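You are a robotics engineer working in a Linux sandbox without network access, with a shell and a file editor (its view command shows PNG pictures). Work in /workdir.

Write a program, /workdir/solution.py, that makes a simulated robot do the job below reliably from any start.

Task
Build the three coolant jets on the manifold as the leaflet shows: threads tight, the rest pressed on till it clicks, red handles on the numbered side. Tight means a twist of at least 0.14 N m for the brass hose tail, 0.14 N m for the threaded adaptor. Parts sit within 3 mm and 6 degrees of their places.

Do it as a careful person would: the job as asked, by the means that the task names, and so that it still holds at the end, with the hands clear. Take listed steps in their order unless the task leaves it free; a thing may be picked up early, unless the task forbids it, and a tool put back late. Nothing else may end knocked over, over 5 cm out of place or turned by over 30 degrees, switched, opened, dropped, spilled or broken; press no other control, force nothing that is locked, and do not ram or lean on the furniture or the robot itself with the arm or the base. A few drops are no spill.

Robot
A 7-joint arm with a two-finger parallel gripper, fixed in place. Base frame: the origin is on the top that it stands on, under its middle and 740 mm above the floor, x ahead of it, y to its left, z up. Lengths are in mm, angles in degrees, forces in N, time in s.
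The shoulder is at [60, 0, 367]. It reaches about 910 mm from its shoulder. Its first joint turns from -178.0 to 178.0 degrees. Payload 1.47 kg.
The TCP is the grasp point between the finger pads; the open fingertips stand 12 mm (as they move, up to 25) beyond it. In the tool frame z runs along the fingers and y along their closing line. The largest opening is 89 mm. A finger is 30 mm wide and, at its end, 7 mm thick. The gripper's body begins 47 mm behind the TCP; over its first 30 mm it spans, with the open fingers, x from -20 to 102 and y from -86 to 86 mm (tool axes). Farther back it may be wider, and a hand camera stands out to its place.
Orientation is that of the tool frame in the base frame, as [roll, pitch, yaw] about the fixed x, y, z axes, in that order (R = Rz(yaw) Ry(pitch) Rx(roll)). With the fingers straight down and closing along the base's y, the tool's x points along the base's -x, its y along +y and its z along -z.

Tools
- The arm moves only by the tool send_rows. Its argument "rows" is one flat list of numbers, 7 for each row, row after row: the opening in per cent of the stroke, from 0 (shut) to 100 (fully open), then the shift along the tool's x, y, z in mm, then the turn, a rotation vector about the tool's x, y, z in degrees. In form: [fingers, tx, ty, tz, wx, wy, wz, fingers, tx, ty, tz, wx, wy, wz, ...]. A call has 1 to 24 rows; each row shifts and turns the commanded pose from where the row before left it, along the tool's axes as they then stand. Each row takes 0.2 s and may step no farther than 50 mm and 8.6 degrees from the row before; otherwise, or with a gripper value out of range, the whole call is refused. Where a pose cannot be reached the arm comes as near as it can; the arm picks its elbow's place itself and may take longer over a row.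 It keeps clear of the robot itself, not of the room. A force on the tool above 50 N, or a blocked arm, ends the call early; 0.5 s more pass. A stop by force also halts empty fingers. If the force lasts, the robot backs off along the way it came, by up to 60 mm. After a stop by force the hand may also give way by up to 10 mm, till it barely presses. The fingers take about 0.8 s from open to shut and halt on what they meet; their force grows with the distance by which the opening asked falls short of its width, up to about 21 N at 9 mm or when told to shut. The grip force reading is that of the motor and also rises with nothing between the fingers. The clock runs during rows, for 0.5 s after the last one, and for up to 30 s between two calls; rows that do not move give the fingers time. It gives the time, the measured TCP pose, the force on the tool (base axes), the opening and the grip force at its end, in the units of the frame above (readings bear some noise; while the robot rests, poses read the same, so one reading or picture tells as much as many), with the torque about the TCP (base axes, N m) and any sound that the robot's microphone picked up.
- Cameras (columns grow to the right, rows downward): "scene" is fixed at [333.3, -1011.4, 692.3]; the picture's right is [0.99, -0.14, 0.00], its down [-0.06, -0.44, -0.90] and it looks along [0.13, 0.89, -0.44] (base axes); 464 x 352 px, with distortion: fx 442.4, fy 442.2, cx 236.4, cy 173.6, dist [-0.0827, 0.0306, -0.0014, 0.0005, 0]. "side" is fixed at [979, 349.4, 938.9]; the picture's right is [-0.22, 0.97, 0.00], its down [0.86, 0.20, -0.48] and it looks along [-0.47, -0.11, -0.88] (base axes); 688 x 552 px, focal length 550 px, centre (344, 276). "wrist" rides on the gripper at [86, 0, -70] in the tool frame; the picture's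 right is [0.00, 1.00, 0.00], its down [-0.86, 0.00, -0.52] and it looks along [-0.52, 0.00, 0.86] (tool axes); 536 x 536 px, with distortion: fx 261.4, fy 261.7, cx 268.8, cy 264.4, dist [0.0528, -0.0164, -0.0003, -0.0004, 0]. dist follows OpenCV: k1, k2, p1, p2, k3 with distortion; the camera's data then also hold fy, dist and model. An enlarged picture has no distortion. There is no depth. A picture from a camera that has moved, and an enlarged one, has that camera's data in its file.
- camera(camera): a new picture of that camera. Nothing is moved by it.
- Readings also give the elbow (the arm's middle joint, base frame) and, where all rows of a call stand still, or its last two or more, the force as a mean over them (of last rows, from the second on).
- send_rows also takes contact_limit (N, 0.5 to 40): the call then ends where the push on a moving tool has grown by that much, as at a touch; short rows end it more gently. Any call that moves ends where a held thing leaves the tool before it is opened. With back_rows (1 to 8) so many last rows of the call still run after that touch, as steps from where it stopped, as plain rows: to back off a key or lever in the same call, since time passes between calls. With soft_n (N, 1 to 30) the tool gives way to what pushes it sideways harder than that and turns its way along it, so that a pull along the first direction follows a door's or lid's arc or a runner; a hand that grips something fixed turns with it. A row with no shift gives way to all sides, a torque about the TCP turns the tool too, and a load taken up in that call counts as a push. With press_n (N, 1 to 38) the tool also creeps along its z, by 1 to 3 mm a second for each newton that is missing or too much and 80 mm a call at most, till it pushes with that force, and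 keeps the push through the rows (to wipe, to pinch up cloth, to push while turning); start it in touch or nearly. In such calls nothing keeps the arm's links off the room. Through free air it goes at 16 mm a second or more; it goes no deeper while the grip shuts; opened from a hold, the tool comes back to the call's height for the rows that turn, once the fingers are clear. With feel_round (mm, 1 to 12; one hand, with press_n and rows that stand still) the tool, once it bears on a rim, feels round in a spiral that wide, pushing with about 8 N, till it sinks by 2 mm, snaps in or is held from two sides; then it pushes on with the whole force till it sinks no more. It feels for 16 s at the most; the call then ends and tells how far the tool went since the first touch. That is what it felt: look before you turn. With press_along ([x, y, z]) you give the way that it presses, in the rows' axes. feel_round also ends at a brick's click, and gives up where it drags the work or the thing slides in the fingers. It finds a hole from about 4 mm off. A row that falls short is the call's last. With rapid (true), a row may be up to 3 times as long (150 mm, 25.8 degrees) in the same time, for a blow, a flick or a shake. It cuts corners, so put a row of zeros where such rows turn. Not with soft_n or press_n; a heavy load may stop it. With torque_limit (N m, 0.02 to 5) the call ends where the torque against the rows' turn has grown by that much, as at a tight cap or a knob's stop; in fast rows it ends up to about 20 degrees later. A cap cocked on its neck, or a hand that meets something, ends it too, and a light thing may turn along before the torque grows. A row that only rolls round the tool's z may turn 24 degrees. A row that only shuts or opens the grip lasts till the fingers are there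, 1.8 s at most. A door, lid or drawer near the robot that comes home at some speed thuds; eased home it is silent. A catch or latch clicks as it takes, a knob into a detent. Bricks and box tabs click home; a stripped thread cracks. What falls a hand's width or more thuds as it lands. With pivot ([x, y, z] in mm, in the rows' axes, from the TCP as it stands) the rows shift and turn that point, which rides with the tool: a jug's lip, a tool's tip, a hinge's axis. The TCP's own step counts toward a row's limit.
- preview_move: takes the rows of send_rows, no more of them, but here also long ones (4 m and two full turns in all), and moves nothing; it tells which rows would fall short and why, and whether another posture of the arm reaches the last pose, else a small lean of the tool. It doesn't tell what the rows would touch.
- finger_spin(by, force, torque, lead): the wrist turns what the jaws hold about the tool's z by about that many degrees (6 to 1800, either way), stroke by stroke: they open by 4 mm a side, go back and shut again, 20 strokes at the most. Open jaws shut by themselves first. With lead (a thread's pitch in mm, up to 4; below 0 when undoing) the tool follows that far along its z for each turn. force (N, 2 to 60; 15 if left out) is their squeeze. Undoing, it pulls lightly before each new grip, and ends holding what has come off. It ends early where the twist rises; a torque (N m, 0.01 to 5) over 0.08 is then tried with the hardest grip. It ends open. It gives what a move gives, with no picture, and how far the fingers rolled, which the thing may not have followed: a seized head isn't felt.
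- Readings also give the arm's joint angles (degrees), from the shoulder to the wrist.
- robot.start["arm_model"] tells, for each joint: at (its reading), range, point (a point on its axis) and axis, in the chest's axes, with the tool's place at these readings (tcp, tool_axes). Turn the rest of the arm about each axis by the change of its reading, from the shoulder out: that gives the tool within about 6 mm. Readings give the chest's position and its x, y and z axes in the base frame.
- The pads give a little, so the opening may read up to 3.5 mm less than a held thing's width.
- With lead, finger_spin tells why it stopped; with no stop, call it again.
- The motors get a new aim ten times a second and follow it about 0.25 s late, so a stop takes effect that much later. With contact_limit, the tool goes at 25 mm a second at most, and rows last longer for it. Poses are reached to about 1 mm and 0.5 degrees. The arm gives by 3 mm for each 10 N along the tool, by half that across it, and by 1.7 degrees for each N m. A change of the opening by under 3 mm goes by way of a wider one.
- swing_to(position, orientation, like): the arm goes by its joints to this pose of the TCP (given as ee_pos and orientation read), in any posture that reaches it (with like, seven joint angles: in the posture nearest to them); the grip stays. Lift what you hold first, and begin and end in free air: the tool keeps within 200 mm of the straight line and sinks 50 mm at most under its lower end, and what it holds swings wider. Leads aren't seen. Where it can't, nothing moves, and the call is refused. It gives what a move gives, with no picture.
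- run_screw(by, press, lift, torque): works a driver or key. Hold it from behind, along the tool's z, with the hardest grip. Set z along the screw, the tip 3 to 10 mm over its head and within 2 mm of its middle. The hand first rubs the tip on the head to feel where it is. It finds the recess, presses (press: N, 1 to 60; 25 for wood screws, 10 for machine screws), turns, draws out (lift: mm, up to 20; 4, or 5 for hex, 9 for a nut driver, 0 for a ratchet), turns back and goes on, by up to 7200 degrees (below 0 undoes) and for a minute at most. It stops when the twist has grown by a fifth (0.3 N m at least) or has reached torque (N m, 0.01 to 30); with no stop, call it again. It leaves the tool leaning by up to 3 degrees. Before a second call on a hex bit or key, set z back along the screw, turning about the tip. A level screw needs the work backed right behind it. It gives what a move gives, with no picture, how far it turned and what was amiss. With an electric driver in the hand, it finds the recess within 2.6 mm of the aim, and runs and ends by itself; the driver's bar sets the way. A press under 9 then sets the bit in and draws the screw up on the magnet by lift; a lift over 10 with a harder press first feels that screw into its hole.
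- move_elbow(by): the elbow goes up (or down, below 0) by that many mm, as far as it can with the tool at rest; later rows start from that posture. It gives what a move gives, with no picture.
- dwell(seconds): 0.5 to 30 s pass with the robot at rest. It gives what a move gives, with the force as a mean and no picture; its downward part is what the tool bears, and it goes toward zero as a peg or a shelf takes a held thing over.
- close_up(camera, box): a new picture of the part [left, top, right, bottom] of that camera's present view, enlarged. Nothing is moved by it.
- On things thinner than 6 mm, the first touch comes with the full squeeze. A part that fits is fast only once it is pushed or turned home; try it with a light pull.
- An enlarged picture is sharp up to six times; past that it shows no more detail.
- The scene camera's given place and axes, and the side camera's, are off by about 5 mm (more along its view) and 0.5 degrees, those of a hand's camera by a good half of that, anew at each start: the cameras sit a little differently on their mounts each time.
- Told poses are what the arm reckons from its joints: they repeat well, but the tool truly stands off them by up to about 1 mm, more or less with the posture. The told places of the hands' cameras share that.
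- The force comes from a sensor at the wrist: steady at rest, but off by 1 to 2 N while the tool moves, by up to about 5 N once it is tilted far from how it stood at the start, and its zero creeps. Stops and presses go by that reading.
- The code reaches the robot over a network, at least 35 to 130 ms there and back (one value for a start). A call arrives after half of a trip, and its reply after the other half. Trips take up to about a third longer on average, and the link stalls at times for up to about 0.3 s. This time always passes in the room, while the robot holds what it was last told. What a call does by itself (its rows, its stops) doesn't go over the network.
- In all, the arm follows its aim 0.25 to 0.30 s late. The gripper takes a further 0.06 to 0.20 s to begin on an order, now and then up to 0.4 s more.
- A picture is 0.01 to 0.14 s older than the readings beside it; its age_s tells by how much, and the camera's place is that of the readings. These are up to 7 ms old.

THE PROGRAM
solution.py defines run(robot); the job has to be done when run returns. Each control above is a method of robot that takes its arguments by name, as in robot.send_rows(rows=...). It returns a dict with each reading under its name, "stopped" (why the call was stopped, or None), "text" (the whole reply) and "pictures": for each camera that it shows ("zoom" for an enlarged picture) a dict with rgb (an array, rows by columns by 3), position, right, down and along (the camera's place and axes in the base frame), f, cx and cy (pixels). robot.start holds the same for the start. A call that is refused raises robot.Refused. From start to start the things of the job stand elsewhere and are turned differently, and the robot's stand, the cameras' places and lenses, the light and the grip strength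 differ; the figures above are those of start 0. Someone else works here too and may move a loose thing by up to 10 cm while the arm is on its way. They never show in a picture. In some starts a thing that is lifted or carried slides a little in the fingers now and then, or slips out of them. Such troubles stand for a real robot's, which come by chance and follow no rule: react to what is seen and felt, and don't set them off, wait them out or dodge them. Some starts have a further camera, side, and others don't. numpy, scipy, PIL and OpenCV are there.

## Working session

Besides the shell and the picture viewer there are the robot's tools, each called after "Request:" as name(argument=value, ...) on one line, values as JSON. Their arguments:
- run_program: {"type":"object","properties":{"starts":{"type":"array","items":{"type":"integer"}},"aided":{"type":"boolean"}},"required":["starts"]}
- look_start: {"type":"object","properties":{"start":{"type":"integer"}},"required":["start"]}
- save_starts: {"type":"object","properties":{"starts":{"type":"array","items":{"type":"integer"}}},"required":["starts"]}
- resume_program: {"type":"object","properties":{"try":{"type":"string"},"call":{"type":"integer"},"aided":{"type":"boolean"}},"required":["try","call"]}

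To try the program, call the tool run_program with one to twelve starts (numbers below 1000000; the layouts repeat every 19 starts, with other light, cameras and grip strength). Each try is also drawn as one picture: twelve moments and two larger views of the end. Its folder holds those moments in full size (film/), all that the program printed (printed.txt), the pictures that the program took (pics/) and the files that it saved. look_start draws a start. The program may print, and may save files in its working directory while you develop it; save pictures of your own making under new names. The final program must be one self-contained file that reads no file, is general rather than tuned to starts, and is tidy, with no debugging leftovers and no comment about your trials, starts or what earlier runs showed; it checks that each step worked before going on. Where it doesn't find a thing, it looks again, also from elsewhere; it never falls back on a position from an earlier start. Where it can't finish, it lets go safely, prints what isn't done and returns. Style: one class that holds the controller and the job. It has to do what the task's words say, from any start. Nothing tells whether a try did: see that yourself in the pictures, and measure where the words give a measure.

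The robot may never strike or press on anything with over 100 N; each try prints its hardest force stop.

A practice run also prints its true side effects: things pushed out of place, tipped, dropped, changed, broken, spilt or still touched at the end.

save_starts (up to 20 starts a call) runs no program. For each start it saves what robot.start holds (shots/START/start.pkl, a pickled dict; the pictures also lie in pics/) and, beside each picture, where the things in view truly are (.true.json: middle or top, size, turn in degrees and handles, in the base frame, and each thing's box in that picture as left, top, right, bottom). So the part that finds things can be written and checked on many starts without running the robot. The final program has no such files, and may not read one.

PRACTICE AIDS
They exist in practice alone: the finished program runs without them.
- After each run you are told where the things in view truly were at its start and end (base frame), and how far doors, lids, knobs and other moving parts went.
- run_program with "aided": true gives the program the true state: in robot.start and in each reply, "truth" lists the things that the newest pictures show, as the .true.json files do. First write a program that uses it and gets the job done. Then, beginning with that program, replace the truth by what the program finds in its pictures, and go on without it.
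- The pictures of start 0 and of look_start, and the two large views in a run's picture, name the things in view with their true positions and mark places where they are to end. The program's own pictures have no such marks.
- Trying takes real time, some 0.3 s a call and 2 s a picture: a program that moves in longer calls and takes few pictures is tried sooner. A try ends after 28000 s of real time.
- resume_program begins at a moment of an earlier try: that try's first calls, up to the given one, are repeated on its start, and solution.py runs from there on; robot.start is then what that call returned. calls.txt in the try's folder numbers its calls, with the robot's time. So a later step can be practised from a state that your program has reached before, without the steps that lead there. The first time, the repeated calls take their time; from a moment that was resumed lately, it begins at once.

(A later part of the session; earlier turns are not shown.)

```bash
cd /workdir; cat dev/src/50_control.py dev/src/65_map.py; cat dev/mock.py; cat dev/mc.py; cat dev/sum.sh
```

```text
class JetBuilder:
    """Moves the arm, looks, and builds the jets."""

    def __init__(self, robot):
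        self.robot = robot
        self.state = robot.start
        self.commanded = self.tcp, self.axes
        self.opening = 100.0
        self.clicks = self.pops = 0
        told = robot.start["arm_model"]
        self.model = Record(at=np.array(told["at"]), points=np.array(told["point"]), axes=unit(np.array(told["axis"])),
                            limits=np.array(told["range"]) + [4, -4], tcp=np.array(told["tcp"]),
                            tool=Rotation.from_matrix(np.array(told["tool_axes"]).T).as_matrix(),
                            chest=np.array(robot.start["chest position"], float))
        self.shoulder = self.model.chest + self.model.points[0]
        self.lens = make_view(robot.start["pictures"]["wrist"])
        self.mount = Record(place=(self.lens.eye - self.tcp) @ self.axes, axes=self.axes.T @ self.lens.axes)
        self.mount_error = np.zeros(6)
        self.skins = {}
        self.fixtures = []
        self.bounds = []
        self.manifold = self.strip = self.leaflet = None
        self.loose = []
        self.ports = []
        self.grips = {form.name: grips_of(form) for form, _ in STEPS}
        self.bench = None
        self.held = None
        self.failed = []

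    # Moving

    @property
    def tcp(self):
        return np.array(self.state["ee_pos"], float)

    @property
    def axes(self):
        return Rotation.from_euler("xyz", self.state["orientation"], degrees=True).as_matrix()

    @property
    def force(self):
        return np.array(self.state["ft_force"], float)

    @property
    def joints(self):
        return np.array(self.state["joint angles"], float)

    @property
    def pose(self):
        yaw = heading(self.axes[:, 1]) - 90
        tilt = np.degrees(np.arctan2(-self.axes[:, 2] @ level(yaw), -self.axes[2, 2]))
        expected = self.bearing(self.tcp) + 180 - self.joints[6]
        return np.r_[self.tcp, expected + wrap(yaw - expected), tilt]

    @property
    def holding(self):
        return self.state["finger_gap"] > 7

    def bearing(self, place):
        return heading(place[..., :3] - self.shoulder)

    def radius(self, place):
        return length(place[..., :2] - self.shoulder[:2])

    def call(self, control, **arguments):
        try:
            reply = getattr(self.robot, control)(**arguments)
        except self.robot.Refused as refusal:
            self.commanded = self.tcp, self.axes
            raise Setback(f"{control} was refused: {refusal}") from refusal
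        if "ee_pos" in reply:
            self.state = reply
            if reply["stopped"] or "out of reach" in reply["text"] or "press_n" in arguments or control != "send_rows":
                self.commanded = self.tcp, self.axes
        heard = " ".join(line for line in reply["text"].splitlines() if line.startswith("heard"))
        self.clicks += heard.count("snap")
        self.pops += heard.count("pop")
        return reply

    def rows(self, poses):
        (place, axes), rows = self.commanded, []
        for pose, following in zip(poses, tool_axes(poses)):
            spin = Rotation.from_matrix(axes.T @ following).as_rotvec(degrees=True)
            rows.append([self.opening, *((pose[:3] - place) @ axes), *spin])
            place, axes = pose[:3], following
        return rows

    def send(self, rows, **options):
        """Sends rows in as many calls as it takes; gives the reason if they were stopped."""
        for first in range(0, len(rows), 24):
            reply = self.call("send_rows", rows=[float(v) for row in rows[first:first + 24] for v in row], **options)
            if reply["stopped"]:
                return reply["stopped"]
        return None

    def still(self, count=1):
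        return [[self.opening, 0, 0, 0, 0, 0, 0]] * count

    def move(self, *poses, step=42.0, **options):
        """Goes through poses in straight lines; gives the reason if it was stopped."""
        poses = np.array([self.pose, *poses])
        poses[1:, 3] -= 360 * round((poses[1, 3] - poses[0, 3]) / 360)
        stopped = self.send(self.rows(in_steps(poses, step, 6.5)) + self.still(2), **options)
        if not stopped:
            self.reckon(poses[-1])
        if self.held and not self.holding:
            raise Setback(f"the {self.held.form.name} slipped out of the fingers")
        return stopped

    def reckon(self, goal):
        """Rows count from the commanded pose: draws the notion of it toward the reading, unless the tool is pushed."""
        axes = tool_axes(goal)
        shift, spin = self.tcp - goal[:3], Rotation.from_matrix(self.axes @ axes.T).as_rotvec(degrees=True)
        pushed = abs(self.force[2]) > 4
        share = 1.0 if length(shift) > 2 + 6 * pushed or length(spin) > 1.5 else 0.3 * (not pushed)
        self.commanded = goal[:3] + share * shift, rotvec(share * spin) @ axes

    def reach(self, *poses, within=2.0, **options):
        """Goes through poses where nothing is to be met, and makes up for a small miss of the last one."""
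        for last in (False, False, True):
            stopped = self.move(*poses, **options)
            miss, askew = length(self.tcp - poses[-1][:3]), length(wrap(self.pose[3:] - poses[-1][3:]))
            if stopped or miss > (3 if last else 12) or askew > (3 if last else 12):
                raise Setback(f"the hand was stopped: {stopped or 'it fell short'}")
            if miss < within and askew < 1.5:
                return
            poses = poses[-1:]

    def nudge(self, shift):
        """Shifts the commanded pose a little, whatever the tool bears on."""
        place, axes = self.commanded
        self.commanded = place + shift, axes
        self.send([[self.opening, *(shift @ axes), 0, 0, 0]] + self.still())

    def set_gap(self, gap):
        self.opening = float(np.clip(100 * gap / STROKE, 0, 100))
        self.send(self.still())

    # Planning ways

    @property
    def built(self):
        return [part for port in self.ports for part in port.parts]

    def obstacles(self, without=()):
        things = [thing for thing in self.loose + self.built if not any(thing is other for other in without)]
        return STAND + self.fixtures + self.bounds + [body for thing in things for body in solids_of(thing)]

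    def hand_points(self, gap, load=None):
        """Points on the hand, and on what it holds, in the tool frame."""
        gap = round(gap)
        if gap not in self.skins:
            self.skins[gap] = skin(hand_boxes(gap))
        if load is None:
            return self.skins[gap]
        return np.vstack([self.skins[gap], points_of(load)[::3]])

    def arm_clears(self, poses, solids):
        """Whether the arm can follow poses from where it is, with its links clear or at least no worse off than now."""
        near_stop = abs(self.joints[:, None] - self.model.limits).min(1) < 4
        track = follow(self.model, self.joints, poses, slack=4.0 * near_stop)
        if track is None:
            return False
        points = np.vstack([[arm_frames(self.model, self.joints)[0] + self.model.chest], track[1]])
        links = points[:, 5, None] + (points[:, 3] - points[:, 5])[:, None] * np.linspace(0, 1, 7)[:, None]
        room = np.c_[distances(links, solids, cap=60), links[..., 2].min(1) - 8]
        elbow = (points[:, 3] - self.shoulder)[:, :2]
        ahead = level(self.bearing(np.vstack([self.pose, poses])))[:, :2]
        astray = length(elbow - ahead * np.maximum((elbow * ahead).sum(1), 0)[:, None])
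        return (room >= np.minimum(52, room[0] - 2)).all() and astray.max() < max(ELBOW_ROOM, astray[0] + 15)

    def nearest_yaws(self, pose):
        """The pose with its yaw counted in the ways that the last joint may allow."""
        facing = self.bearing(pose) + 180
        offset = wrap(pose[3] - facing)
        offsets = [offset] + ([offset - 360 * np.sign(offset)] if abs(offset) > 150 else [])
        return [np.r_[pose[:3], facing + each, pose[4]] for each in offsets]

    def ways(self, start, goal):
        """Ways from start to goal as lists of poses, the low and direct ones first."""
        def at(pose, z, radius=None):
            place = pose[:3] if radius is None else self.shoulder + level(self.bearing(pose)) * radius
            return np.r_[place[:2], z, pose[3:]]

        yield [start, goal]
        lowest = max(start[2], goal[2])
        for z in [lowest] + [z for z in (130, 170, 220, 280, 350, 430) if z > lowest + 15]:
            yield [start, at(start, z), at(goal, z), goal]
            first, last = (at(pose, z, np.clip(self.radius(pose), 310, 580)) for pose in (start, goal))
            middle = at((first + last) / 2, z, (self.radius(first) + self.radius(last)) / 2)
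            yield [start, at(start, z), first, middle, last, at(goal, z), goal]
            yield [start, first, middle, last, goal]
            if abs(goal[4] - start[4]) > 30:
                yield [start, at(start, z), first, np.r_[middle[:4], 0], np.r_[last[:4], 0], at(goal, z), goal]

    def route(self, goal, onward, margin=14.0):
        """A clear way to a pose, from which the arm can also go on to another."""
        start, solids = self.pose, self.obstacles()
        points = self.hand_points(self.state["finger_gap"], self.held)
        floor = min(TRAVEL_FLOOR, lowest(points, start), lowest(points, goal)) - 4
        for goal in self.nearest_yaws(goal):
            last = [] if onward is None else [np.r_[onward[:3], goal[3] + wrap(onward[3] - goal[3]), onward[4]]]
            ends = distances(carried(points, np.array([start, goal])), solids, margin)
            needed = ends.min(0) - 2 * (ends.min(0) > 2.5) - 0.01
            tries = 0
            for way in self.ways(start, goal):
                clouds = carried(points, in_steps(np.array(way), 20.0, 10.0))
                if clouds[..., 2].min() < floor or (distances(clouds, solids, margin) < needed).any():
                    continue
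                if self.arm_clears(in_steps(np.array(way + last), 25.0, 10.0), solids):
                    if self.allowed(way[1:] + last):
                        return way[1:]
                    tries += 1
                    if tries == 2:
                        break
        return None

    def allowed(self, poses):
        """Asks the robot whether it can follow these poses from where it is."""
        dense = in_steps(np.array([self.pose, *poses]), 400.0, 45.0)[:24]
        reply = self.call("preview_move", rows=[float(v) for row in self.rows(dense) for v in row])
        return "would fall short" not in reply["text"]

    def plain_joints(self, pose):
        """Joint angles for a pose with the elbow up, or None if that does not reach it."""
        bearing = self.bearing(pose)
        seed = np.array([bearing, 10.0, 0, 110, 0, 60, wrap(bearing + 180 - pose[3])])
        track = follow(self.model, seed, pose[None], rounds=14)
        return None if track is None else track[0][0]

    def take_posture(self, bearing):
        """Rises well clear of the work and swings into the elbow-up posture."""
        start, height = self.pose, max([200] + [part.foot[2] + 170 for part in self.built])
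        outward = self.shoulder + max(self.radius(start), 360) * level(self.bearing(start))
        for place in (outward, start) if start[2] < height - 10 else ():
            if any(self.go(np.r_[place[:2], z, start[3:]]) for z in np.linspace(height, start[2], 4)[:3]):
                break
        pose = np.r_[(self.shoulder + 400 * level(bearing))[:2], 340, bearing + 180, 10]
        self.call("swing_to", position=pose[:3].tolist(), like=self.plain_joints(pose).tolist(),
                  orientation=Rotation.from_matrix(tool_axes(pose)).as_euler("xyz", degrees=True).tolist())

    def untwist(self):
        """Takes the elbow-up posture again if the arm has wound itself out of it."""
        if abs(self.joints[2]) > 28 or abs(self.joints[4]) > 60:
            self.take_posture(self.bearing(self.manifold.foot))

    def go(self, goal, onward=None):
        """Travels to a pose if there is a clear way; tells whether there was."""
        way = self.route(goal, onward) if self.plain_joints(goal) is not None else None
        if way:
            self.reach(self.pose, *way)
        return bool(way)

    # Looking

    @property
    def screens(self):
        """The solids that may hide something."""
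        return STAND + self.fixtures + [solids_of(part)[0] for part in self.built]

    def eye_at(self, pose):
        return pose[:3] + tool_axes(pose) @ self.mount.place

    def aim(self, view, error):
        """Sets a hand-camera view's place from the tool's and the mount's error."""
        view.eye = view.tcp + view.tool @ (self.mount.place + error[:3])
        view.axes = view.tool @ rotvec(error[3:]) @ self.mount.axes
        return view

    def snap(self, target, half, fingers=True):
        """An enlarged picture of what lies round a point, by the hand's camera from where it is."""
        lens = self.aim(Record(**vars(self.lens), tcp=self.tcp, tool=self.axes), self.mount_error)
        rim = project(lens, target + level(np.arange(0, 360, 30)) * half)
        size = min(lens.rgb.shape[:2])
        side = np.clip(np.ptp(rim, axis=0).max(), size / 6, size)
        corner = np.clip((rim.min(0) + rim.max(0) - side) / 2, 0, np.array(lens.rgb.shape[1::-1]) - side)
        reply = self.call("close_up", camera="wrist", box=[int(v) for v in (*corner, *(corner + side))])
        view = make_view(reply["pictures"]["zoom"])
        view.tcp, view.tool = self.tcp, self.axes
        self.aim(view, self.mount_error)
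        view.free = np.ones(view.rgb.shape[:2], np.float32)
        boxes = hand_boxes(self.state["finger_gap"])
        for box in np.vstack([boxes[:1], boxes[6:]]) if fingers else boxes[:1]:
            corners = np.stack(np.meshgrid(*box.T), -1).reshape(-1, 3) @ view.tool.T + view.tcp
            cv2.fillConvexPoly(view.free, cv2.convexHull(project(view, corners).astype(np.int32)), 0)
        return view

    def look(self, target, half, distance, yaws=None, tilts=(13, 0, 28, -15, 45), ahead=13.0):
        """Brings the camera over a point, which it then sees so far ahead of the tool's line, and takes a picture."""
        if yaws is None:
            yaws = self.bearing(target) + 180 + np.array([0, 45, -45, 90, -90])
        solids, points = self.obstacles(), self.hand_points(self.state["finger_gap"], self.held)
        for tilt in tilts:
            for yaw in yaws:
                pose = np.array([0, 0, 0, yaw, tilt], float)
                sight = np.array([-np.sin(np.radians(ahead)), 0, np.cos(np.radians(ahead))])
                pose[:3] = target - tool_axes(pose) @ (sight * distance + self.mount.place)
                if (lowest(points, pose) > TRAVEL_FLOOR and distances(carried(points, pose[None]), solids).min() > 20
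                        and not blocked(self.eye_at(pose), target[None], self.screens)[0] and self.go(pose)):
                    return self.snap(target, half)
        return None


    # Keeping track of the loose parts

    def on_manifold(self, place):
        """A place in the manifold's own frame."""
        return (place - self.manifold.foot) @ self.manifold.axes

    def supports(self, place, margin):
        """The heights of the topmost surfaces within a margin of a place."""
        slack = {0.0: -np.inf}
        for thing in filter(None, (self.manifold, self.strip)):
            own = (place - thing.foot) @ thing.axes
            slack.update({high: (abs(own[:2]) - corners.max(0)).max() for corners, _, high in thing.form.prisms})
        floor = max(z for z in slack if slack[z] < -margin)
        return [z for z in slack if z >= floor and slack[z] < margin]

    def identify(self, view, pixel, expected=None):
        """The part that shows at a pixel, standing or lying, if there is one; an expected shape may show faintly."""
        place = on_plane(view, pixel, 24.0)
        forms = likely_shapes(view, pixel, scale_at(view, place))
        best = Record(form=PORT, score=0.0)
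        for fitter, rise, sure in ((fit_standing, 24.0, 0.7), (fit_lying, 12.0, 1.0)):
            for form in forms:
                for z in self.supports(place, 18):
                    fit = fitter(view, form, on_plane(view, pixel, z + rise) - UP * rise, 15)
                    if fit.score > best.score and z == max(self.supports(middle_of(fit), 5)):
                        fit.score = judge(view, fit)
                        best = max(best, fit, key=lambda each: each.score)
            if best.score > sure:
                break
        return best if best.score > (0.38 if best.form is expected else 0.5) and wholly_shown(view, best) else None

    def parts_in(self, view, known=()):
        """The loose parts that a view shows, other than the known ones."""
        plate = self.fixtures[0]
        known = [*known, *self.built]
        hidden = covered(view, [corners_of(body) for body in STAND + self.fixtures if body is not plate])
        for part in known:
            hidden |= silhouette(view, part)
        scale = scale_at(view, on_plane(view, np.array(hidden.shape[::-1]) / 2, 20.0))
        hidden = widened(hidden | (view.free < 1), 2 * scale)
        parts = []
        for pixel in busy_spots(view, scale, hidden):
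            along, across, _ = self.on_manifold(on_plane(view, pixel, 24.0))
            if hidden[int(pixel[1]), int(pixel[0])] > 1 or abs(along) > 560 or not -240 < across < 400:
                continue
            part = self.identify(view, pixel)
            if part and apart(part, parts + known):
                parts.append(part)
                hidden[widened(silhouette(view, part), 3 * scale) > 0] = 2
        return parts

    def sees(self, view, places):
        """Which places on the bench a view shows so well that a part there would be found."""
        around = np.array([[18, 0, 0], [-18, 0, 0], [0, 18, 0], [0, -18, 0], [0, 0, 52]])
        shown = in_sight(view, project(view, places[:, None] + around)).all(1) & (places @ view.axes[:, 2] > view.eye @ view.axes[:, 2])
        return shown & ~blocked(view.eye, places + UP * 12, self.screens)

    def notice(self, view):
        """Brings what is known of the loose parts up to date with a view."""
        held = [self.in_world(self.held, view)] if self.held else []
        kept, confirmed = [], []
        for part in self.loose:
            if wholly_shown(view, part):
                fit = fit_standing(view, part.form, part.foot, 6) if standing(part) else None
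                if fit is None or judge(view, fit) < 0.68:
                    fit = self.identify(view, project(view, middle_of(part)), part.form)
                if fit and apart(fit, confirmed + held + self.built):
                    confirmed.append(fit)
                    continue
            kept.append(part)
        found = confirmed + self.parts_in(view, confirmed + held)
        for part in kept:
            if apart(part, found) and not self.sees(view, (middle_of(part) * [1, 1, 0])[None])[0]:
                found.append(part)
        self.loose = found

    def lacking(self):
        """The shapes of which fewer parts are known than the job needs."""
        known = self.loose + self.built + [self.held] * bool(self.held)
        return [form for form, ports in STEPS if sum(part.form is form for part in known) < len(ports)]

    def search(self, near):
        """Looks over the bench, from a place outward, till no part is lacking or all has been seen twice."""
        cells = np.stack(np.meshgrid(np.arange(-500, 501, 25), np.arange(-200, 301, 25), 0), -1).reshape(-1, 3)
        cells = cells @ self.manifold.axes.T + self.manifold.foot
        column = cells[:, None] + UP * np.array([[20], [45], [70]])
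        cells = cells[(distances(column, STAND + self.fixtures).min(1) > 10) & (self.radius(cells) < 900)]
        for half, distance, tilts in ((190, 400, (13, 0, 28, -15, -28, 45)), (130, 300, (-10, 30, 13, -28, 45))):
            unseen = cells
            while self.lacking() and len(unseen):
                crowd = (length(cells[:, None] - unseen) < half * 0.9).sum(1)
                target = cells[np.argmax(crowd * np.exp(-length(cells - near) / 500))]
                view = self.look(target + UP * 15, half, distance, tilts=tilts)
                left = unseen
                if view:
                    self.notice(view)
                    left = unseen[~self.sees(view, unseen)]
                if len(left) == len(unseen):
                    hard = unseen[length(unseen - target).argmin()]
                    view = self.look(hard + UP * 15, 100, 280, tilts=tilts)
                    if view:
                        self.notice(view)
                    left = unseen[length(unseen - hard) > 70]
                unseen = left

    def footprint(self):
        """The edges of the area that what stands on the bench shows to be bench."""
        stood = [points_of(thing) for thing in (self.manifold, self.strip, self.leaflet, *self.loose) if thing]
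        stood = np.vstack(stood + [corners_of(STAND[1])])
        return ConvexHull(stood[stood[:, 2] < 20, :2]).equations

    def survey(self):
        """Finds the fixed things and the parts; tells whether the manifold is among them."""
        for _ in range(3):
            try:
                if self.bounds or self.find_fixtures():
                    self.search(self.manifold.foot)
                    self.bench = self.footprint()
                    return True
            except Setback as setback:
                print(f"Looking again, as {setback.args[0]}.")
        return False
from t_b import *
import json,core,os
np.set_printoptions(precision=1,suppress=True,linewidth=200)
def layout(n):
    T={}
    for f in glob.glob(f'/workdir/shots/{n}/pics/*.true.json'):
        j=json.load(open(f)); j=j if isinstance(j,list) else j.get('things',j)
        for t in j: T[(t['name'],tuple(t['centre']))]=t
    return list(T.values())
def start(n): return pickle.load(open(f'/workdir/shots/{n}/start.pkl','rb'))
if not os.path.exists('mans.pkl'):
    M={}
    for n in range(19):
        st=start(n); bars=sorted([b for p in st['pictures'].values() for b in green_bars(make_view(p),np.array([60,0,367.]))],key=lambda b:-b[0])
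        _,mid,yaw=bars[0]; yaw=round(yaw/45)*45.
        if (level(yaw)@(mid-[60,0,0])<0)!=(n==13): yaw+=180
        M[n]=(mid,wrap(yaw))
    for r in glob.glob('/workdir/runs/011_*'):
        m=pickle.load(open(r+'/fix.pkl','rb'))[0]; M[int(r.split('start')[1])%19]=(m.foot,heading(m.axes[:,0]))
    pickle.dump(M,open('mans.pkl','wb'))
MANS=pickle.load(open('mans.pkl','rb'))
class Robot:
    class Refused(Exception): pass
    def __init__(s,n): s.start=start(n)
class Mock(JetBuilder):
    """planning only: moves are perfect, pictures tell the truth"""
    def __init__(s,n):
        super().__init__(Robot(n)); s.state=dict(s.state); s.notes=[]
        foot,yaw=MANS[n]; ax=turn(2,yaw); s.manifold=Record(form=MANIFOLD,foot=foot,axes=ax); s.strip=Record(form=STRIP,foot=foot-ax[:,1]*98.8,axes=ax)
        lf=Record(foot=foot+ax@[10,200,0],axes=ax@turn(0,60))
        s.fixtures=solids_of(s.manifold)+solids_of(s.strip)+[solid(lf.foot+lf.axes@[0,150,-70],(215,156,72),lf.axes)]
        along=(s.shoulder-foot)@ax[:,0]
        s.bounds=[solid(foot+ax@[0,600,0],(2000,200,2000),ax)]+[solid(foot+ax[:,0]*side*(max(590,side*along+250)+200),(200,2000,2000),ax) for side in (1,-1)]
        s.ports=[Record(place=foot+ax@[x,0,z],parts=[]) for x,z,_ in MANIFOLD.rings]
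        for t,j in zip(true_things(layout(n)),layout(n)):
            if t.axes is None: t.axes=turn(2,44.5)@turn(1,97); t.foot=t.c-t.axes[:,2]*23.3
            s.loose.append(t)
        s.leaflet=lf; lf.form=LEAFLET; s.bench=s.footprint()
        s.take_posture(s.bearing(foot))
    def put(s,pose,joints):
        s.state.update({'ee_pos':pose[:3].copy(),'orientation':Rotation.from_matrix(tool_axes(pose)).as_euler('xyz',degrees=True),'joint angles':joints})
    def reckon(s,*a): pass
    def take_posture(s,b):
        s.notes.append('POSTURE')
        pose=np.r_[(s.shoulder+400*level(b))[:2],400,b+180,10]; s.put(pose,s.plain_joints(pose))
    def move(s,*poses,step=45,**k):
        poses=np.array([s.pose,*poses])
        poses[1:,3]-=360*round((poses[1,3]-poses[0,3])/360)
        d=in_steps(poses,25,7); tr=follow(s.model,s.joints,d,12)
        if tr is None: return 'IK'
        s.put(d[-1],tr[0][-1])
    def set_gap(s,gap):
        s.state['finger_gap']=gap if gap else s.last.grip.width
    def approach(s,part):
        s.last=super().approach(part); return s.last
    def pick(s,part):
        t=time.time(); super().pick(part); g=s.last
        if not s.held.direct or time.time()-t>2: s.notes.append('%s r%.0f gt%d t%d %.0fs'%(part.form.name[-7:],s.radius(part.foot),g.grip.tilt,g.pose[4],time.time()-t))
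    def allowed(s,p): return True
    def snap(s,*a,**k): return Record(tcp=s.tcp,tool=s.axes)
    def notice(s,v): pass
    def check_held(s,v): return 1
    def search(s,n): pass
    def set_in(s,p): s.reach(p)
    def push(s,p,h): s.reach(np.r_[p,s.pose[3:]]); return True
    def secure(s,port): port.parts[-1].foot=s.seat(port,len(port.parts)-1); s.hover_above(port.parts[-1],0); return True
    def call(s,*a,**k): return {}
    def recover(s,*p): pass
def from_run(run,view):
    """a mock in the state that a run had at one of its views"""
    run='/workdir/runs/'+run; s=Mock(int(run.split('start')[1])%19); d=load(run+'/v%03d.pkl'%view)
    ck=max(c for c in glob.glob(run+'/ck*.pkl') if int(c.split('/ck')[1][:-4])<=d.call)
    class U(pickle.Unpickler):
        def persistent_load(_,k): return dict(FORMS,m=MANIFOLD,s=STRIP,l=LEAFLET).get(k)
    old=U(open(ck,'rb')).load()
    for k in ('manifold','strip','leaflet','fixtures','bounds','bench','ports'): setattr(s,k,old[k])
    for p in d.loose+sum(d.built,[]): p.form=FORMS[p.form]
    s.loose=d.loose
    for port,parts in zip(s.ports,d.built): port.parts=parts
    s.take_posture(s.bearing(s.manifold.foot)); return s,d
def play(n):
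    s=Mock(n); s.notes=[]; t=time.time()
    core.refine=lambda v,f,foot,axes,*a,**k: Record(score=0)
    core.print=lambda m: s.notes.append(m)
    ok=all(s.add(s.ports[k],form) for form,ks in STEPS for k in ks)
    out=[]; [out.append(x) for x in s.notes if x not in out]
    print(n,'OK' if ok else 'FAIL','%.0fs'%(time.time()-t),out,flush=True); return s
if __name__=='__main__':
    for n in (map(int,sys.argv[1:]) if sys.argv[1:] else range(19)): play(n)
# Monte-Carlo: a part lies somewhere; can fetch() end in a direct grip?
from mock import *
LEAN={TAIL.name:92,ADAPTOR.name:90,VALVE.name:93,GREY.name:90,GREEN.name:99.6,NOZZLE.name:106}
def lay(s,p,at,yaw,rng):
    p.axes=turn(2,yaw)@turn(1,LEAN[p.form.name])@turn(2,rng.choice([-31,211]) if p.form is VALVE else 30 if threaded(p.form) else 0)
    p.foot=at-p.axes[:,2]*p.form.height/2; p.foot[2]+=max(s.supports(at,0.1))-points_of(p)[:,2].min()
class M(Mock):
    def left_at(s,pose):
        p=super().left_at(pose)
        return p
    def put_down(s,**k):
        super().put_down(**k); p=s.loose[-1]; s.spots.append(int(round(p.foot[2])) if standing(p) else 'lie')
        if not standing(p): lay(s,p,middle_of(p)*[1,1,0],heading(p.axes[:,2]),s.rng)
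def trial(seed,show=False):
    rng=np.random.default_rng(seed); n=int(rng.integers(19)); s=M(n); s.rng=rng; s.notes=[]; s.spots=[]
    k=int(rng.integers(16)); k=0 if seed>=1000 else k; k=int(rng.integers(1,8)) if seed>=2000 else k; steps=[(f,i) for f,ks in STEPS for i in ks]
    for f,i in steps[:k]:
        port=s.ports[i]; p=min((q for q in s.loose if q.form is f),key=lambda q:length(q.foot-port.place)); s.loose=[q for q in s.loose if q is not p]
        port.parts.append(Record(form=f,foot=s.seat(port,len(port.parts)),axes=s.manifold.axes))
    f,i=steps[k]; port=s.ports[i]; alike=sorted((q for q in s.loose if q.form is f),key=lambda q:length(q.foot-port.place)); p=alike[0]
    origin=p.foot.copy()
    for _ in range(200):
        at=(origin+(port.place-origin)*rng.choice([0,rng.random()])+rng.normal(0,25,3))*[1,1,0]; at=origin*[1,1,0]+level(rng.random()*360)*rng.uniform(40,110) if k==0 else at; lay(s,p,at,rng.random()*360,rng)
        if distances(points_of(p)[None]+UP*.2,[b for b in s.obstacles(without=[p])]).min()>0.1 and len(s.supports(at,12))==1: break
    for q in alike[1:]: q.form=Record(**vars(q.form))
    p.yaw=wrap(heading(p.axes[:,2])-s.bearing(at)); tag='%d L%d %s r%.0f rel%.0f man%s'%(seed,n,f.name[-10:],s.radius(at),p.yaw,s.on_manifold(middle_of(p)).round())
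    if show: return s,port,f,p
    t=time.time()
    for k in range(2):
        try: s.fetch(port,f); r='OK'+'2'*k; break
        except Setback as e: r='FAIL '+e.args[0]; s.take_posture(s.bearing(s.manifold.foot))
    print(tag,r,'%.0fs'%(time.time()-t),[' '.join(x.split()[-4:-1]) for x in s.notes],s.spots,flush=True)
if __name__=='__main__':
    for seed in (range(*map(int,sys.argv[1].split(':'))) if ':' in sys.argv[1] else map(int,sys.argv[1:])): trial(seed)
for d in /workdir/runs/$1_*; do echo "--- $(basename $d) $(tail -1 $d/log.txt | cut -c1-12)"; grep -E "^>>>|pop|push False|crack|thud|preview|tighten False" $d/log.txt | cut -c1-150 | grep -v "jets are built" | sed 's/>>> Trying again, as//'; done
```

```bash
cd /workdir/dev; ls ../runs/032_start126 | head -100 | tr '\n' ' '; grep -n "no way" ../runs/032_start126/log.txt | head -3; cat wrap.py | head -120
```

```text
calls.txt ck040.pkl ck081.pkl ck136.pkl ck181.pkl ck222.pkl ck265.pkl ck289.pkl ck338.pkl ck365.pkl ck408.pkl film film.png fix.pkl log.txt pics printed.txt solution.py v001.pkl v002.pkl v003.pkl v004.pkl v005.pkl v006.pkl v007.pkl v008.pkl v009.pkl v010.pkl v011.pkl v012.pkl v013.pkl v014.pkl v015.pkl v016.pkl v017.pkl v018.pkl v019.pkl v020.pkl v021.pkl v022.pkl v023.pkl v024.pkl v025.pkl v026.pkl v027.pkl v028.pkl v029.pkl v030.pkl v031.pkl v032.pkl v033.pkl v034.pkl v035.pkl v036.pkl v037.pkl v038.pkl v039.pkl v040.pkl v041.pkl v042.pkl v043.pkl v044.pkl v045.pkl v046.pkl v047.pkl v048.pkl v049.pkl v050.pkl v051.pkl v052.pkl v053.pkl v054.pkl v055.pkl v056.pkl v057.pkl v058.pkl v059.pkl v060.pkl 85:>>> Trying again, as no way was found to take a long grey hose piece.
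88:>>> Trying again, as no way was found to take a long grey hose piece.
90:>>> Trying again, as no way was found to take a long grey hose piece.
import sys,pickle,time,os
sys.path.insert(0,'/workdir/dev')
import core
from core import *
LOG=open('log.txt','a')
def log(*a): print(*a,file=LOG,flush=True)
core.print=lambda *a: (log('>>>',*a),print(*a) if not str(a[0]).startswith('Trying') else None)
np.set_printoptions(precision=1,suppress=True,linewidth=200)
def slim(t): return None if t is None else Record(**{k:(v.name if k=='form' else v) for k,v in vars(t).items() if k not in('view','fit')})
def lean(ax): return round(float(np.degrees(np.arccos(min(1,ax[2,2])))),1)
T0=time.time()
FORMS={f.name:f for f in (TAIL,ADAPTOR,VALVE,GREY,GREEN,NOZZLE)}; FORMS.update(m=MANIFOLD,s=STRIP,l=LEAFLET)
class Dev(JetBuilder):
    nview=0; ncall=0; truth=None; verbose=False
    def call(s,control,**k):
        j0=s.joints; r=super().call(control,**k); s.ncall+=1
        if control in('finger_spin','swing_to'): log('   ',control,j0.round(),'->',s.joints.round(),s.state['elbow'],'t',s.state['time'])
        if r.get('truth') and r['pictures']: s.truth=r['truth']
        if control=='preview_move' and 'would fall short' in r['text']: log('   preview:',r['text'][:160].replace('\n','|'))
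        extra=[l[:120].replace('; the commanded pose is now the measured one','') for l in r['text'].split('\n') if l and not l.startswith(('time','ee_pos','orient','ft_','finger_gap','gripper_f','joint','elbow','chest','mean force','stops so far','force, mean','hardest press'))]
        extra=['TOUCH' if 'changed by as much' in l else l for l in extra]
        if 'ee_pos' in r and (extra or 'press_n' in k): log('   #%d'%s.ncall,control[:6],r.get('ee_pos'),r.get('ft_force'),r.get('finger_gap'),extra)
        return r
    def snap(s,target,half,fingers=True):
        v=super().snap(target,half,fingers); s.nview+=1; v.n=s.nview
        pickle.dump(dict(view=Record(**{**vars(v),'free':v.free.astype(np.uint8)}),truth=s.truth,target=target,half=half,manifold=s.manifold,call=s.ncall,mount=s.mount,error=s.mount_error,held=slim(s.held),gap=s.state['finger_gap'],loose=[slim(p) for p in s.loose],built=[[slim(p) for p in q.parts] for q in s.ports]),open('v%03d.pkl'%s.nview,'wb'))
        return v
    def err(s,p):
        if not s.truth: return ''
        c=middle_of(p)-(p.axes[:,1]*3.5 if p.form is VALVE else 0)
        t=min((t for t in s.truth if t['name']==p.form.name),key=lambda t:length(t['centre']-c),default=None)
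        return '' if t is None else 'err %s yaw %.0f/%s tilt %s/%s'%(c-t['centre'],heading(p.axes[:,0]),t['yaw'],lean(p.axes),t['tilt'])
    def find_fixtures(s):
        ok=super().find_fixtures(); m=s.manifold
        if ok: log('man',m.foot,heading(m.axes[:,0]).round(2),s.mount_error.round(2).tolist(),'strip',s.strip and round(s.strip.score,2),'leaflet',s.leaflet and round(s.leaflet.score,2)); pickle.dump((m,s.strip,s.leaflet,s.mount_error),open('fix.pkl','wb'))
        return ok
    def search(s,near):
        n=s.nview; super().search(near); log('search v%d..%d loose %d lacking %s'%(n+1,s.nview,len(s.loose),[f.name for f in s.lacking()]))
    def add(s,port,form):
        n=[p is port for p in s.ports].index(True); s.save()
        log('==',form.name,n,'#%d t=%.0f real=%.0f'%(s.ncall,s.state['time'],time.time()-T0)); return super().add(port,form)
    def approach(s,part):
        g=super().approach(part); s.last=(g,part); return g
    def pick(s,part):
        super().pick(part); g,p=s.last
        log(' pick v%d #%d'%(s.nview,s.ncall),p.foot,round(getattr(p,'score',0),2),s.err(p),'| pose',g.pose[3:],'gt',g.grip.tilt,'direct' if s.held.direct else 'RELAY','gap',s.held.width,'foot',s.held.foot)
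    def check_held(s,view):
        f=s.held.foot.copy(); sc=super().check_held(view)
        log(' held v%d %.2f'%(view.n,sc),'moved',s.held.foot-f,'J',s.joints.round().astype(int).tolist(),s.err(s.in_world(s.held,view))); return sc
    def put_down(s,**k):
        super().put_down(**k); log(' put #%d'%s.ncall,s.loose[-1].foot)
    def check_top(s,p,seat):
        r=super().check_top(p,seat)
        log(' top v%d #%d'%(s.nview,s.ncall),r and (p.foot-seat,s.err(p))); return r
    def tighten(s,part):
        t=s.state['time']; r=super().tighten(part); log('  tighten',r,part.turned,s.state['ft_torque'],'%.0fs'%(s.state['time']-t)); return r
    def nudge(s,shift):
        super().nudge(shift)
        if s.verbose: log('      n',shift,s.tcp,s.force,(np.array(s.state['ft_torque'])*100).round())
        s.peak=np.maximum(s.peak,[length(s.force[:2]-s.slack[:2]),s.force[2]-s.slack[2]]); s.steps+=1
    peak=np.zeros(2); slack=np.zeros(3); steps=0
    def push(s,home,hardest):
        s.peak=np.zeros(2); s.slack=s.force; s.steps=0; r=super().push(home,hardest); log('  push',r,s.steps,'peak',s.peak,'at',s.tcp-home,'left',s.force-s.slack); return r
    def save(s):
        class P(pickle.Pickler):
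            def persistent_id(_,o):
                if isinstance(o,Record):
                    if hasattr(o,'cache') and o is not s.lens: return 'view'
                    return next((k for k,f in FORMS.items() if f is o),None)
        d={k:v for k,v in vars(s).items() if k not in('robot','grips','skins','state','last')}
        P(open('ck%03d.pkl'%s.ncall,'wb')).dump(d)
def resumed(robot,run,call):
    class U(pickle.Unpickler):
        def persistent_load(_,k): return FORMS.get(k)
    s=Dev.__new__(Dev); vars(s).update(U(open('/workdir/runs/%s/ck%03d.pkl'%(run,call),'rb')).load())
    s.clicks=s.pops=0; s.failed=[]; s.robot=robot; s.state=robot.start; s.skins={}; s.grips={f.name:grips_of(f) for f,_ in STEPS}
    if 'ee_pos' not in s.state: s.call('dwell',seconds=.5)
    return s
def go_on(s):
    for k,(form,numbers) in enumerate(STEPS):
        for n in numbers:
            if len(s.ports[n].parts)<max(k,1) and not s.add(s.ports[n],form): log('FAILED'); return
```

```bash
cd /workdir/dev; cat src/60_survey.py; cat src/35_parts.py
```

```text
    # Finding the manifold and the fixed things

    def find_manifold(self):
        bars = [bar for picture in self.robot.start["pictures"].values()
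                for bar in green_bars(make_view(picture), self.shoulder)]
        bars.sort(key=lambda bar: -bar[0])
        self.take_posture(np.clip(self.bearing(bars[0][1]), -75, 75) if bars else 0.0)
        for sideways in (0, 60, -60, 120, -120, None):
            for _, middle, yaw in bars[:4]:
                view = self.look(middle, 230, 480)
                if view is None:
                    continue
                poses = [(middle, turn(2, yaw + by)) for by in np.arange(-15, 15.1, 1.5)]
                fit = seek(view, MANIFOLD, poses, 90, spacing=6, grain=1.8)[0]
                fit = refine(view, MANIFOLD, fit.foot, fit.axes, np.eye(3), [UP], 4, (6, 4, 2.5, 1.5))
                if fit.score > 0.45:
                    return fit, view
            if sideways is not None:
                self.move(np.r_[self.pose[:3], self.bearing(self.tcp) + 180 + sideways, 10])
                bars = green_bars(self.snap(self.tcp * [1, 1, 0], 2000), self.shoulder)
        return None, None

    def calibrate(self, fit, views):
        """Fits the manifold's place and the error of the camera's mount to several views together."""
        def manifold(values):
            return np.r_[values[:2], 0], turn(2, values[2])

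        def errors(values):
            foot, axes = manifold(values)
            parts = [((project(self.aim(view, values[3:]), edges.points @ axes.T + foot) - found)
                      * edges.normals).sum(1) * np.sqrt(weights * len(weights)) / scale_at(view, foot)
                     for view, (edges, found, weights) in zip(views, observed)]
            return np.concatenate(parts + [values[3:] * [0.1, 0.1, 0.1, 2, 2, 2]])

        values = np.r_[fit.foot[:2], heading(fit.axes[:, 0]), self.mount_error]
        foot, axes = manifold(values)
        fits = []
        for view in views:
            rough = seek(view, MANIFOLD, [(foot, axes)], 14, spacing=4, grain=1.2)[0]
            fits.append(refine(view, MANIFOLD, rough.foot, axes, np.eye(3), [UP], 4, (4, 3, 2, 1.2)))
        for reach in (1.5, 1.2, 1.0):
            observed = []
            for view, each in zip(views, fits):
                edges = contour(view, MANIFOLD, each.foot, each.axes, 4)
                observed.append((edges, *nearest_edges(view, edges, 1.0, 1.5 + reach * scale_at(view, foot))))
            values = least_squares(errors, values, loss="soft_l1", f_scale=0.4).x
            errors(values)
            foot, axes = manifold(values)
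            fits = [Record(form=MANIFOLD, foot=foot, axes=axes)] * len(views)
        self.mount_error = values[3:]
        return fits[0]

    @staticmethod
    def lettering(view, manifold, side):
        """How strongly the block's long face on this side (1 or -1) shows dark signs under the ports."""
        along, z = np.meshgrid(np.arange(-14, 14, 0.5), np.arange(13, 31, 0.5))
        contrasts = []
        for x, _, _ in MANIFOLD.rings:
            face = np.dstack([along + x, np.full(z.shape, side * 18.7), z])
            pixels = project(view, face @ manifold.axes.T + manifold.foot)
            if in_sight(view, pixels).all():
                patch = cv2.GaussianBlur(sample(tone(view.rgb).mean(2), pixels), (0, 0), 1)
                contrasts.append(np.median(patch) - np.percentile(patch, 3))
        return np.median(contrasts) if contrasts else 0.0

    def find_leaflet(self):
        """Finds the leaflet, and bars the room behind it and beyond the work for the hand and the arm."""
        foot, axes = self.manifold.foot, self.manifold.axes
        poses = [(foot + axes[:, 1] * 190, axes @ turn(2, by) @ turn(0, LEAFLET.lean)) for by in np.arange(-24, 24.1, 2)]
        for sideways in (0, 25, -25):
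            yaws = heading(axes[:, 1]) + sideways + np.array([0, 20, -20, 40, -40])
            view = self.look(foot + axes @ [0, 230, 80], 330, 480, yaws, (0, 10, -15), 28)
            if view is None:
                continue
            fit = seek(view, LEAFLET, poses, 130, spacing=8, grain=2.5)[0]
            fit = refine(view, LEAFLET, fit.foot, fit.axes, np.eye(3)[:2], [UP], 6, (12, 8, 5, 3))
            if fit.score > 0.4:
                self.leaflet = fit
                self.fixtures.append(solid(fit.foot + fit.axes @ [0, 150, -70], (215, 156, 72), fit.axes))
                depth = (fit.foot - foot) @ axes[:, 1] + 200
                break
        else:
            depth = 150
        along = (self.shoulder - foot) @ axes[:, 0]
        self.bounds = [solid(foot + axes @ [0, depth + 200, 0], (2000, 200, 2000), axes)]
        self.bounds += [solid(foot + axes[:, 0] * side * (max(590, side * along + 250) + 200), (200, 2000, 2000), axes)
                        for side in (1, -1)]

    def find_fixtures(self):
        """Finds the manifold, its numbered side, and the strip and the leaflet beside it."""
        fit, first = self.find_manifold()
        if fit is None:
            return False
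        close = {}
        for side, end in ((1, 1), (1, -1), (-1, -1), (-1, 1)):
            yaws = heading(fit.axes[:, 0]) + side * 90 + np.array([0, 20, -20, 40, -40, 60, -60])
            middle = fit.foot * [1, 1, 0] + fit.axes[:, 0] * end * 85 + UP * 25
            close[side, end] = self.look(middle, 90, 200, yaws, (0, -10, 10, 25), 29)
        close = {place: view for place, view in close.items() if view}
        if len(close) < 2:
            return False
        manifold = self.calibrate(fit, [first, *close.values()])
        if sum(side * (self.lettering(view, manifold, -side) - 0.2) for (side, _), view in close.items()) < 0:
            manifold.axes = manifold.axes @ turn(2, 180)
        self.manifold = manifold
        self.fixtures = solids_of(manifold)
        poses = [(manifold.foot - manifold.axes[:, 1] * 100, manifold.axes @ turn(2, by)) for by in range(-12, 13, 2)]
        strip = seek(first, STRIP, poses, 60, spacing=5, grain=1.8)[0]
        strip = refine(first, STRIP, strip.foot, strip.axes, np.eye(3)[:2], [UP], 4, (5, 3, 2, 1.5))
        if strip.score > 0.4:
            self.strip = strip
            self.fixtures += solids_of(strip)
        self.ports = [Record(place=manifold.foot + manifold.axes @ [x, 0, z], parts=[]) for x, z, _ in MANIFOLD.rings]
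        self.find_leaflet()
        return True


# Parts in pictures

def surface(form):
    """Points round a shape, in its own frame: one convex group for each stretch of it."""
    rims = [level(np.arange(0, 360, 22.5)) * radius + UP * z for z, radius in form.profile]
    groups = [np.vstack(pair) for pair in zip(rims, rims[1:])]
    return groups + [np.vstack([np.c_[corners, np.full(len(corners), z)] for z in ends])
                     for corners, *ends in form.prisms]


def points_of(thing):
    return np.vstack(surface(thing.form)) @ thing.axes.T + thing.foot


def middle_of(thing):
    return thing.foot + thing.axes[:, 2] * thing.form.height / 2


def lean_of(thing):
    return np.degrees(np.arccos(np.clip(thing.axes[2, 2], -1, 1)))


def standing(thing):
    return lean_of(thing) < 18


def apart(part, others):
    return all(length(middle_of(part) - middle_of(other)) > 20 for other in others)


def covered(view, groups):
    """The pixels that convex groups of points cover."""
    mask = np.zeros(view.rgb.shape[:2], np.uint8)
    for points in groups:
        points = points[(points - view.eye) @ view.axes[:, 2] > 15]
        if len(points) > 2:
            cv2.fillConvexPoly(mask, cv2.convexHull(project(view, points).round().astype(np.int32)), 1)
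    return mask


def silhouette(view, thing):
    return covered(view, [points @ thing.axes.T + thing.foot for points in surface(thing.form)])


def wholly_shown(view, thing):
    return in_sight(view, project(view, points_of(thing))).mean() > 0.85


def widened(mask, pixels):
    size = 2 * max(1, int(round(abs(pixels)))) + 1
    kernel = cv2.getStructuringElement(cv2.MORPH_ELLIPSE, (size, size))
    return (cv2.dilate if pixels > 0 else cv2.erode)(mask, kernel)


def yellowness(rgb):
    tones = tone(rgb)
    return tones[..., :2].mean(-1) - tones[..., 2]


def redness(rgb):
    tones = tone(rgb)
    return tones[..., 0] - 1.5 * tones[..., 1] + 0.5 * tones[..., 2]


def judge(view, thing):
    """A fit's score, lessened as far as the picture lacks the thing's colour at its place."""
    scale = scale_at(view, thing.foot)
    mask = silhouette(view, thing)
    body = view.rgb[widened(mask, -scale) * view.free > 0]
    around = view.rgb[(widened(mask, 12 * scale) - widened(mask, 3 * scale)) * view.free > 0]
    if len(body) < 20 or len(around) < 20:
        return 0.0
    yellow, green = np.median(yellowness(body)), np.median(greenness(body))
    light = np.median(tone(body).mean(1)) - np.median(tone(around).mean(1))
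    plain = yellow < 0.4 and abs(green) < 0.17
    share = {"yellow": yellow > 0.6, "green": green > 0.22 and yellow < 0.5,
             "grey": plain * (light + 0.68) / 0.3, "black": plain * -light / 0.2}[thing.form.colour]
    return thing.score * float(np.clip(share, 0, 1))


def busy_spots(view, scale, hidden):
    """Pixels round which edges run in all directions, as they do on a small part, the busiest first."""
    busy = 0
    for size in (scale, 1.6 * scale):
        field = gradients(view, 0.6 * size).field * (1 - hidden)[..., None]
        busy = np.maximum(busy, cv2.GaussianBlur(length(field), (0, 0), 6 * size)
                          - length(cv2.GaussianBlur(field, (0, 0), 6 * size)))
    peaks = (busy == cv2.dilate(busy, np.ones((int(10 * scale) * 2 + 1,) * 2))) & (busy > 0.2)
    return np.argwhere(peaks)[np.argsort(-busy[peaks])][:, ::-1].astype(float)


def likely_shapes(view, pixel, scale):
    """The shapes whose colour shows round a pixel."""
    mask = cv2.circle(np.zeros(view.rgb.shape[:2], np.uint8), pixel.astype(int).tolist(), int(13 * scale), 1, -1)
    patch = view.rgb[mask > 0]
    yellow = yellowness(patch) > 0.75
    green = (greenness(patch) > 0.27) & ~yellow
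    shapes = [TAIL, NOZZLE] * bool(yellow.mean() > 0.15) + [GREEN] * bool(green.mean() > 0.15)
    return shapes + [ADAPTOR, VALVE, GREY] * bool((yellow | green).mean() < 0.4)


def turn_handle(view, valve):
    """Turns a valve about its axis till its handle covers the red in the picture; tells how well it does."""
    red = np.clip((redness(view.rgb) - 0.35) * 4, 0, 1) * view.free
    *body, handle = surface(VALVE)
    hull = covered(view, [points @ valve.axes.T + valve.foot for points in body])
    reach = covered(view, [np.vstack([handle @ (valve.axes @ turn(2, by)).T for by in range(0, 360, 30)]) + valve.foot])
    red = red * widened(reach, 2)
    options = []
    for by in range(0, 360, 8):
        axes = valve.axes @ turn(2, by)
        mask = covered(view, [handle @ axes.T + valve.foot]) * view.free
        if (view.eye - middle_of(valve)) @ axes[:, 1] > 0:
            mask = mask * (1 - hull)
        options.append(((red * mask).sum() / (np.maximum(red, mask).sum() + 10), axes))
    overlap, valve.axes = max(options, key=lambda option: option[0])
    return overlap


def fit_standing(view, form, foot, reach):
    """The best fit of a part that stands upright near a place."""
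    yaws = range(0, 60, 15) if threaded(form) else [0]
    fit = seek(view, form, [(foot, turn(2, yaw)) for yaw in yaws], reach, grain=0.7)[0]
    fit = refine(view, form, fit.foot, fit.axes, np.eye(3)[:2], [UP] * threaded(form), reaches=(2, 1))
    if form is VALVE:
        turn_handle(view, fit)
    return refine(view, form, fit.foot, fit.axes, np.eye(3)[:2], [UP] * bool(form.symmetry), reaches=(1.2, 0.7, 0.5))


def fit_lying(view, form, middle, reach):
    """The best fit of a part that lies on its side near a place of the surface under it, or is propped up there."""
    def resting(fit):
        lowest = (np.vstack(surface(form)[:len(form.profile)]) @ fit.axes[2]).min() + fit.foot[2]
        at = middle_of(fit)
        fit.foot = fit.foot + on_plane(view, project(view, at), at[2] - lowest + middle[2]) - at
        return fit

    def lying(at, yaw, lean, roll):
        axes = turn(2, yaw) @ turn(1, lean) @ turn(2, roll)
        return resting(Record(form=form, foot=at - axes[:, 2] * form.height / 2, axes=axes)).foot, axes

    poses = [lying(middle + UP * 12, yaw, LYING_LEAN, 30) for yaw in range(0, 360, 15)]
    fits = []
    for rough in seek(view, form, poses, reach, spacing=2, grain=0.9, keep=3):
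        poses = [lying(middle_of(rough), heading(rough.axes[:, 2]) + by, lean, roll) for by in (-6, 6)
                 for lean in (LYING_LEAN, 78, 60, 115) for roll in (30, 0)[:1 + threaded(form)]]
        fit = seek(view, form, poses, 6, spacing=2, grain=0.7)[0]
        for reaches in ((2.5, 1.5), (1.2, 0.8), (0.7, 0.5)):
            turns = [UP, unit(np.cross(UP, fit.axes[:, 2]))] + [fit.axes[:, 2]] * bool(form.symmetry)
            fit = resting(refine(view, form, fit.foot, fit.axes, np.eye(3)[:2], turns, reaches=reaches))
            if form is VALVE and reaches[0] > 2:
                turn_handle(view, fit)
        fits.append(fit)
    return max(fits, key=lambda fit: fit.score)
```

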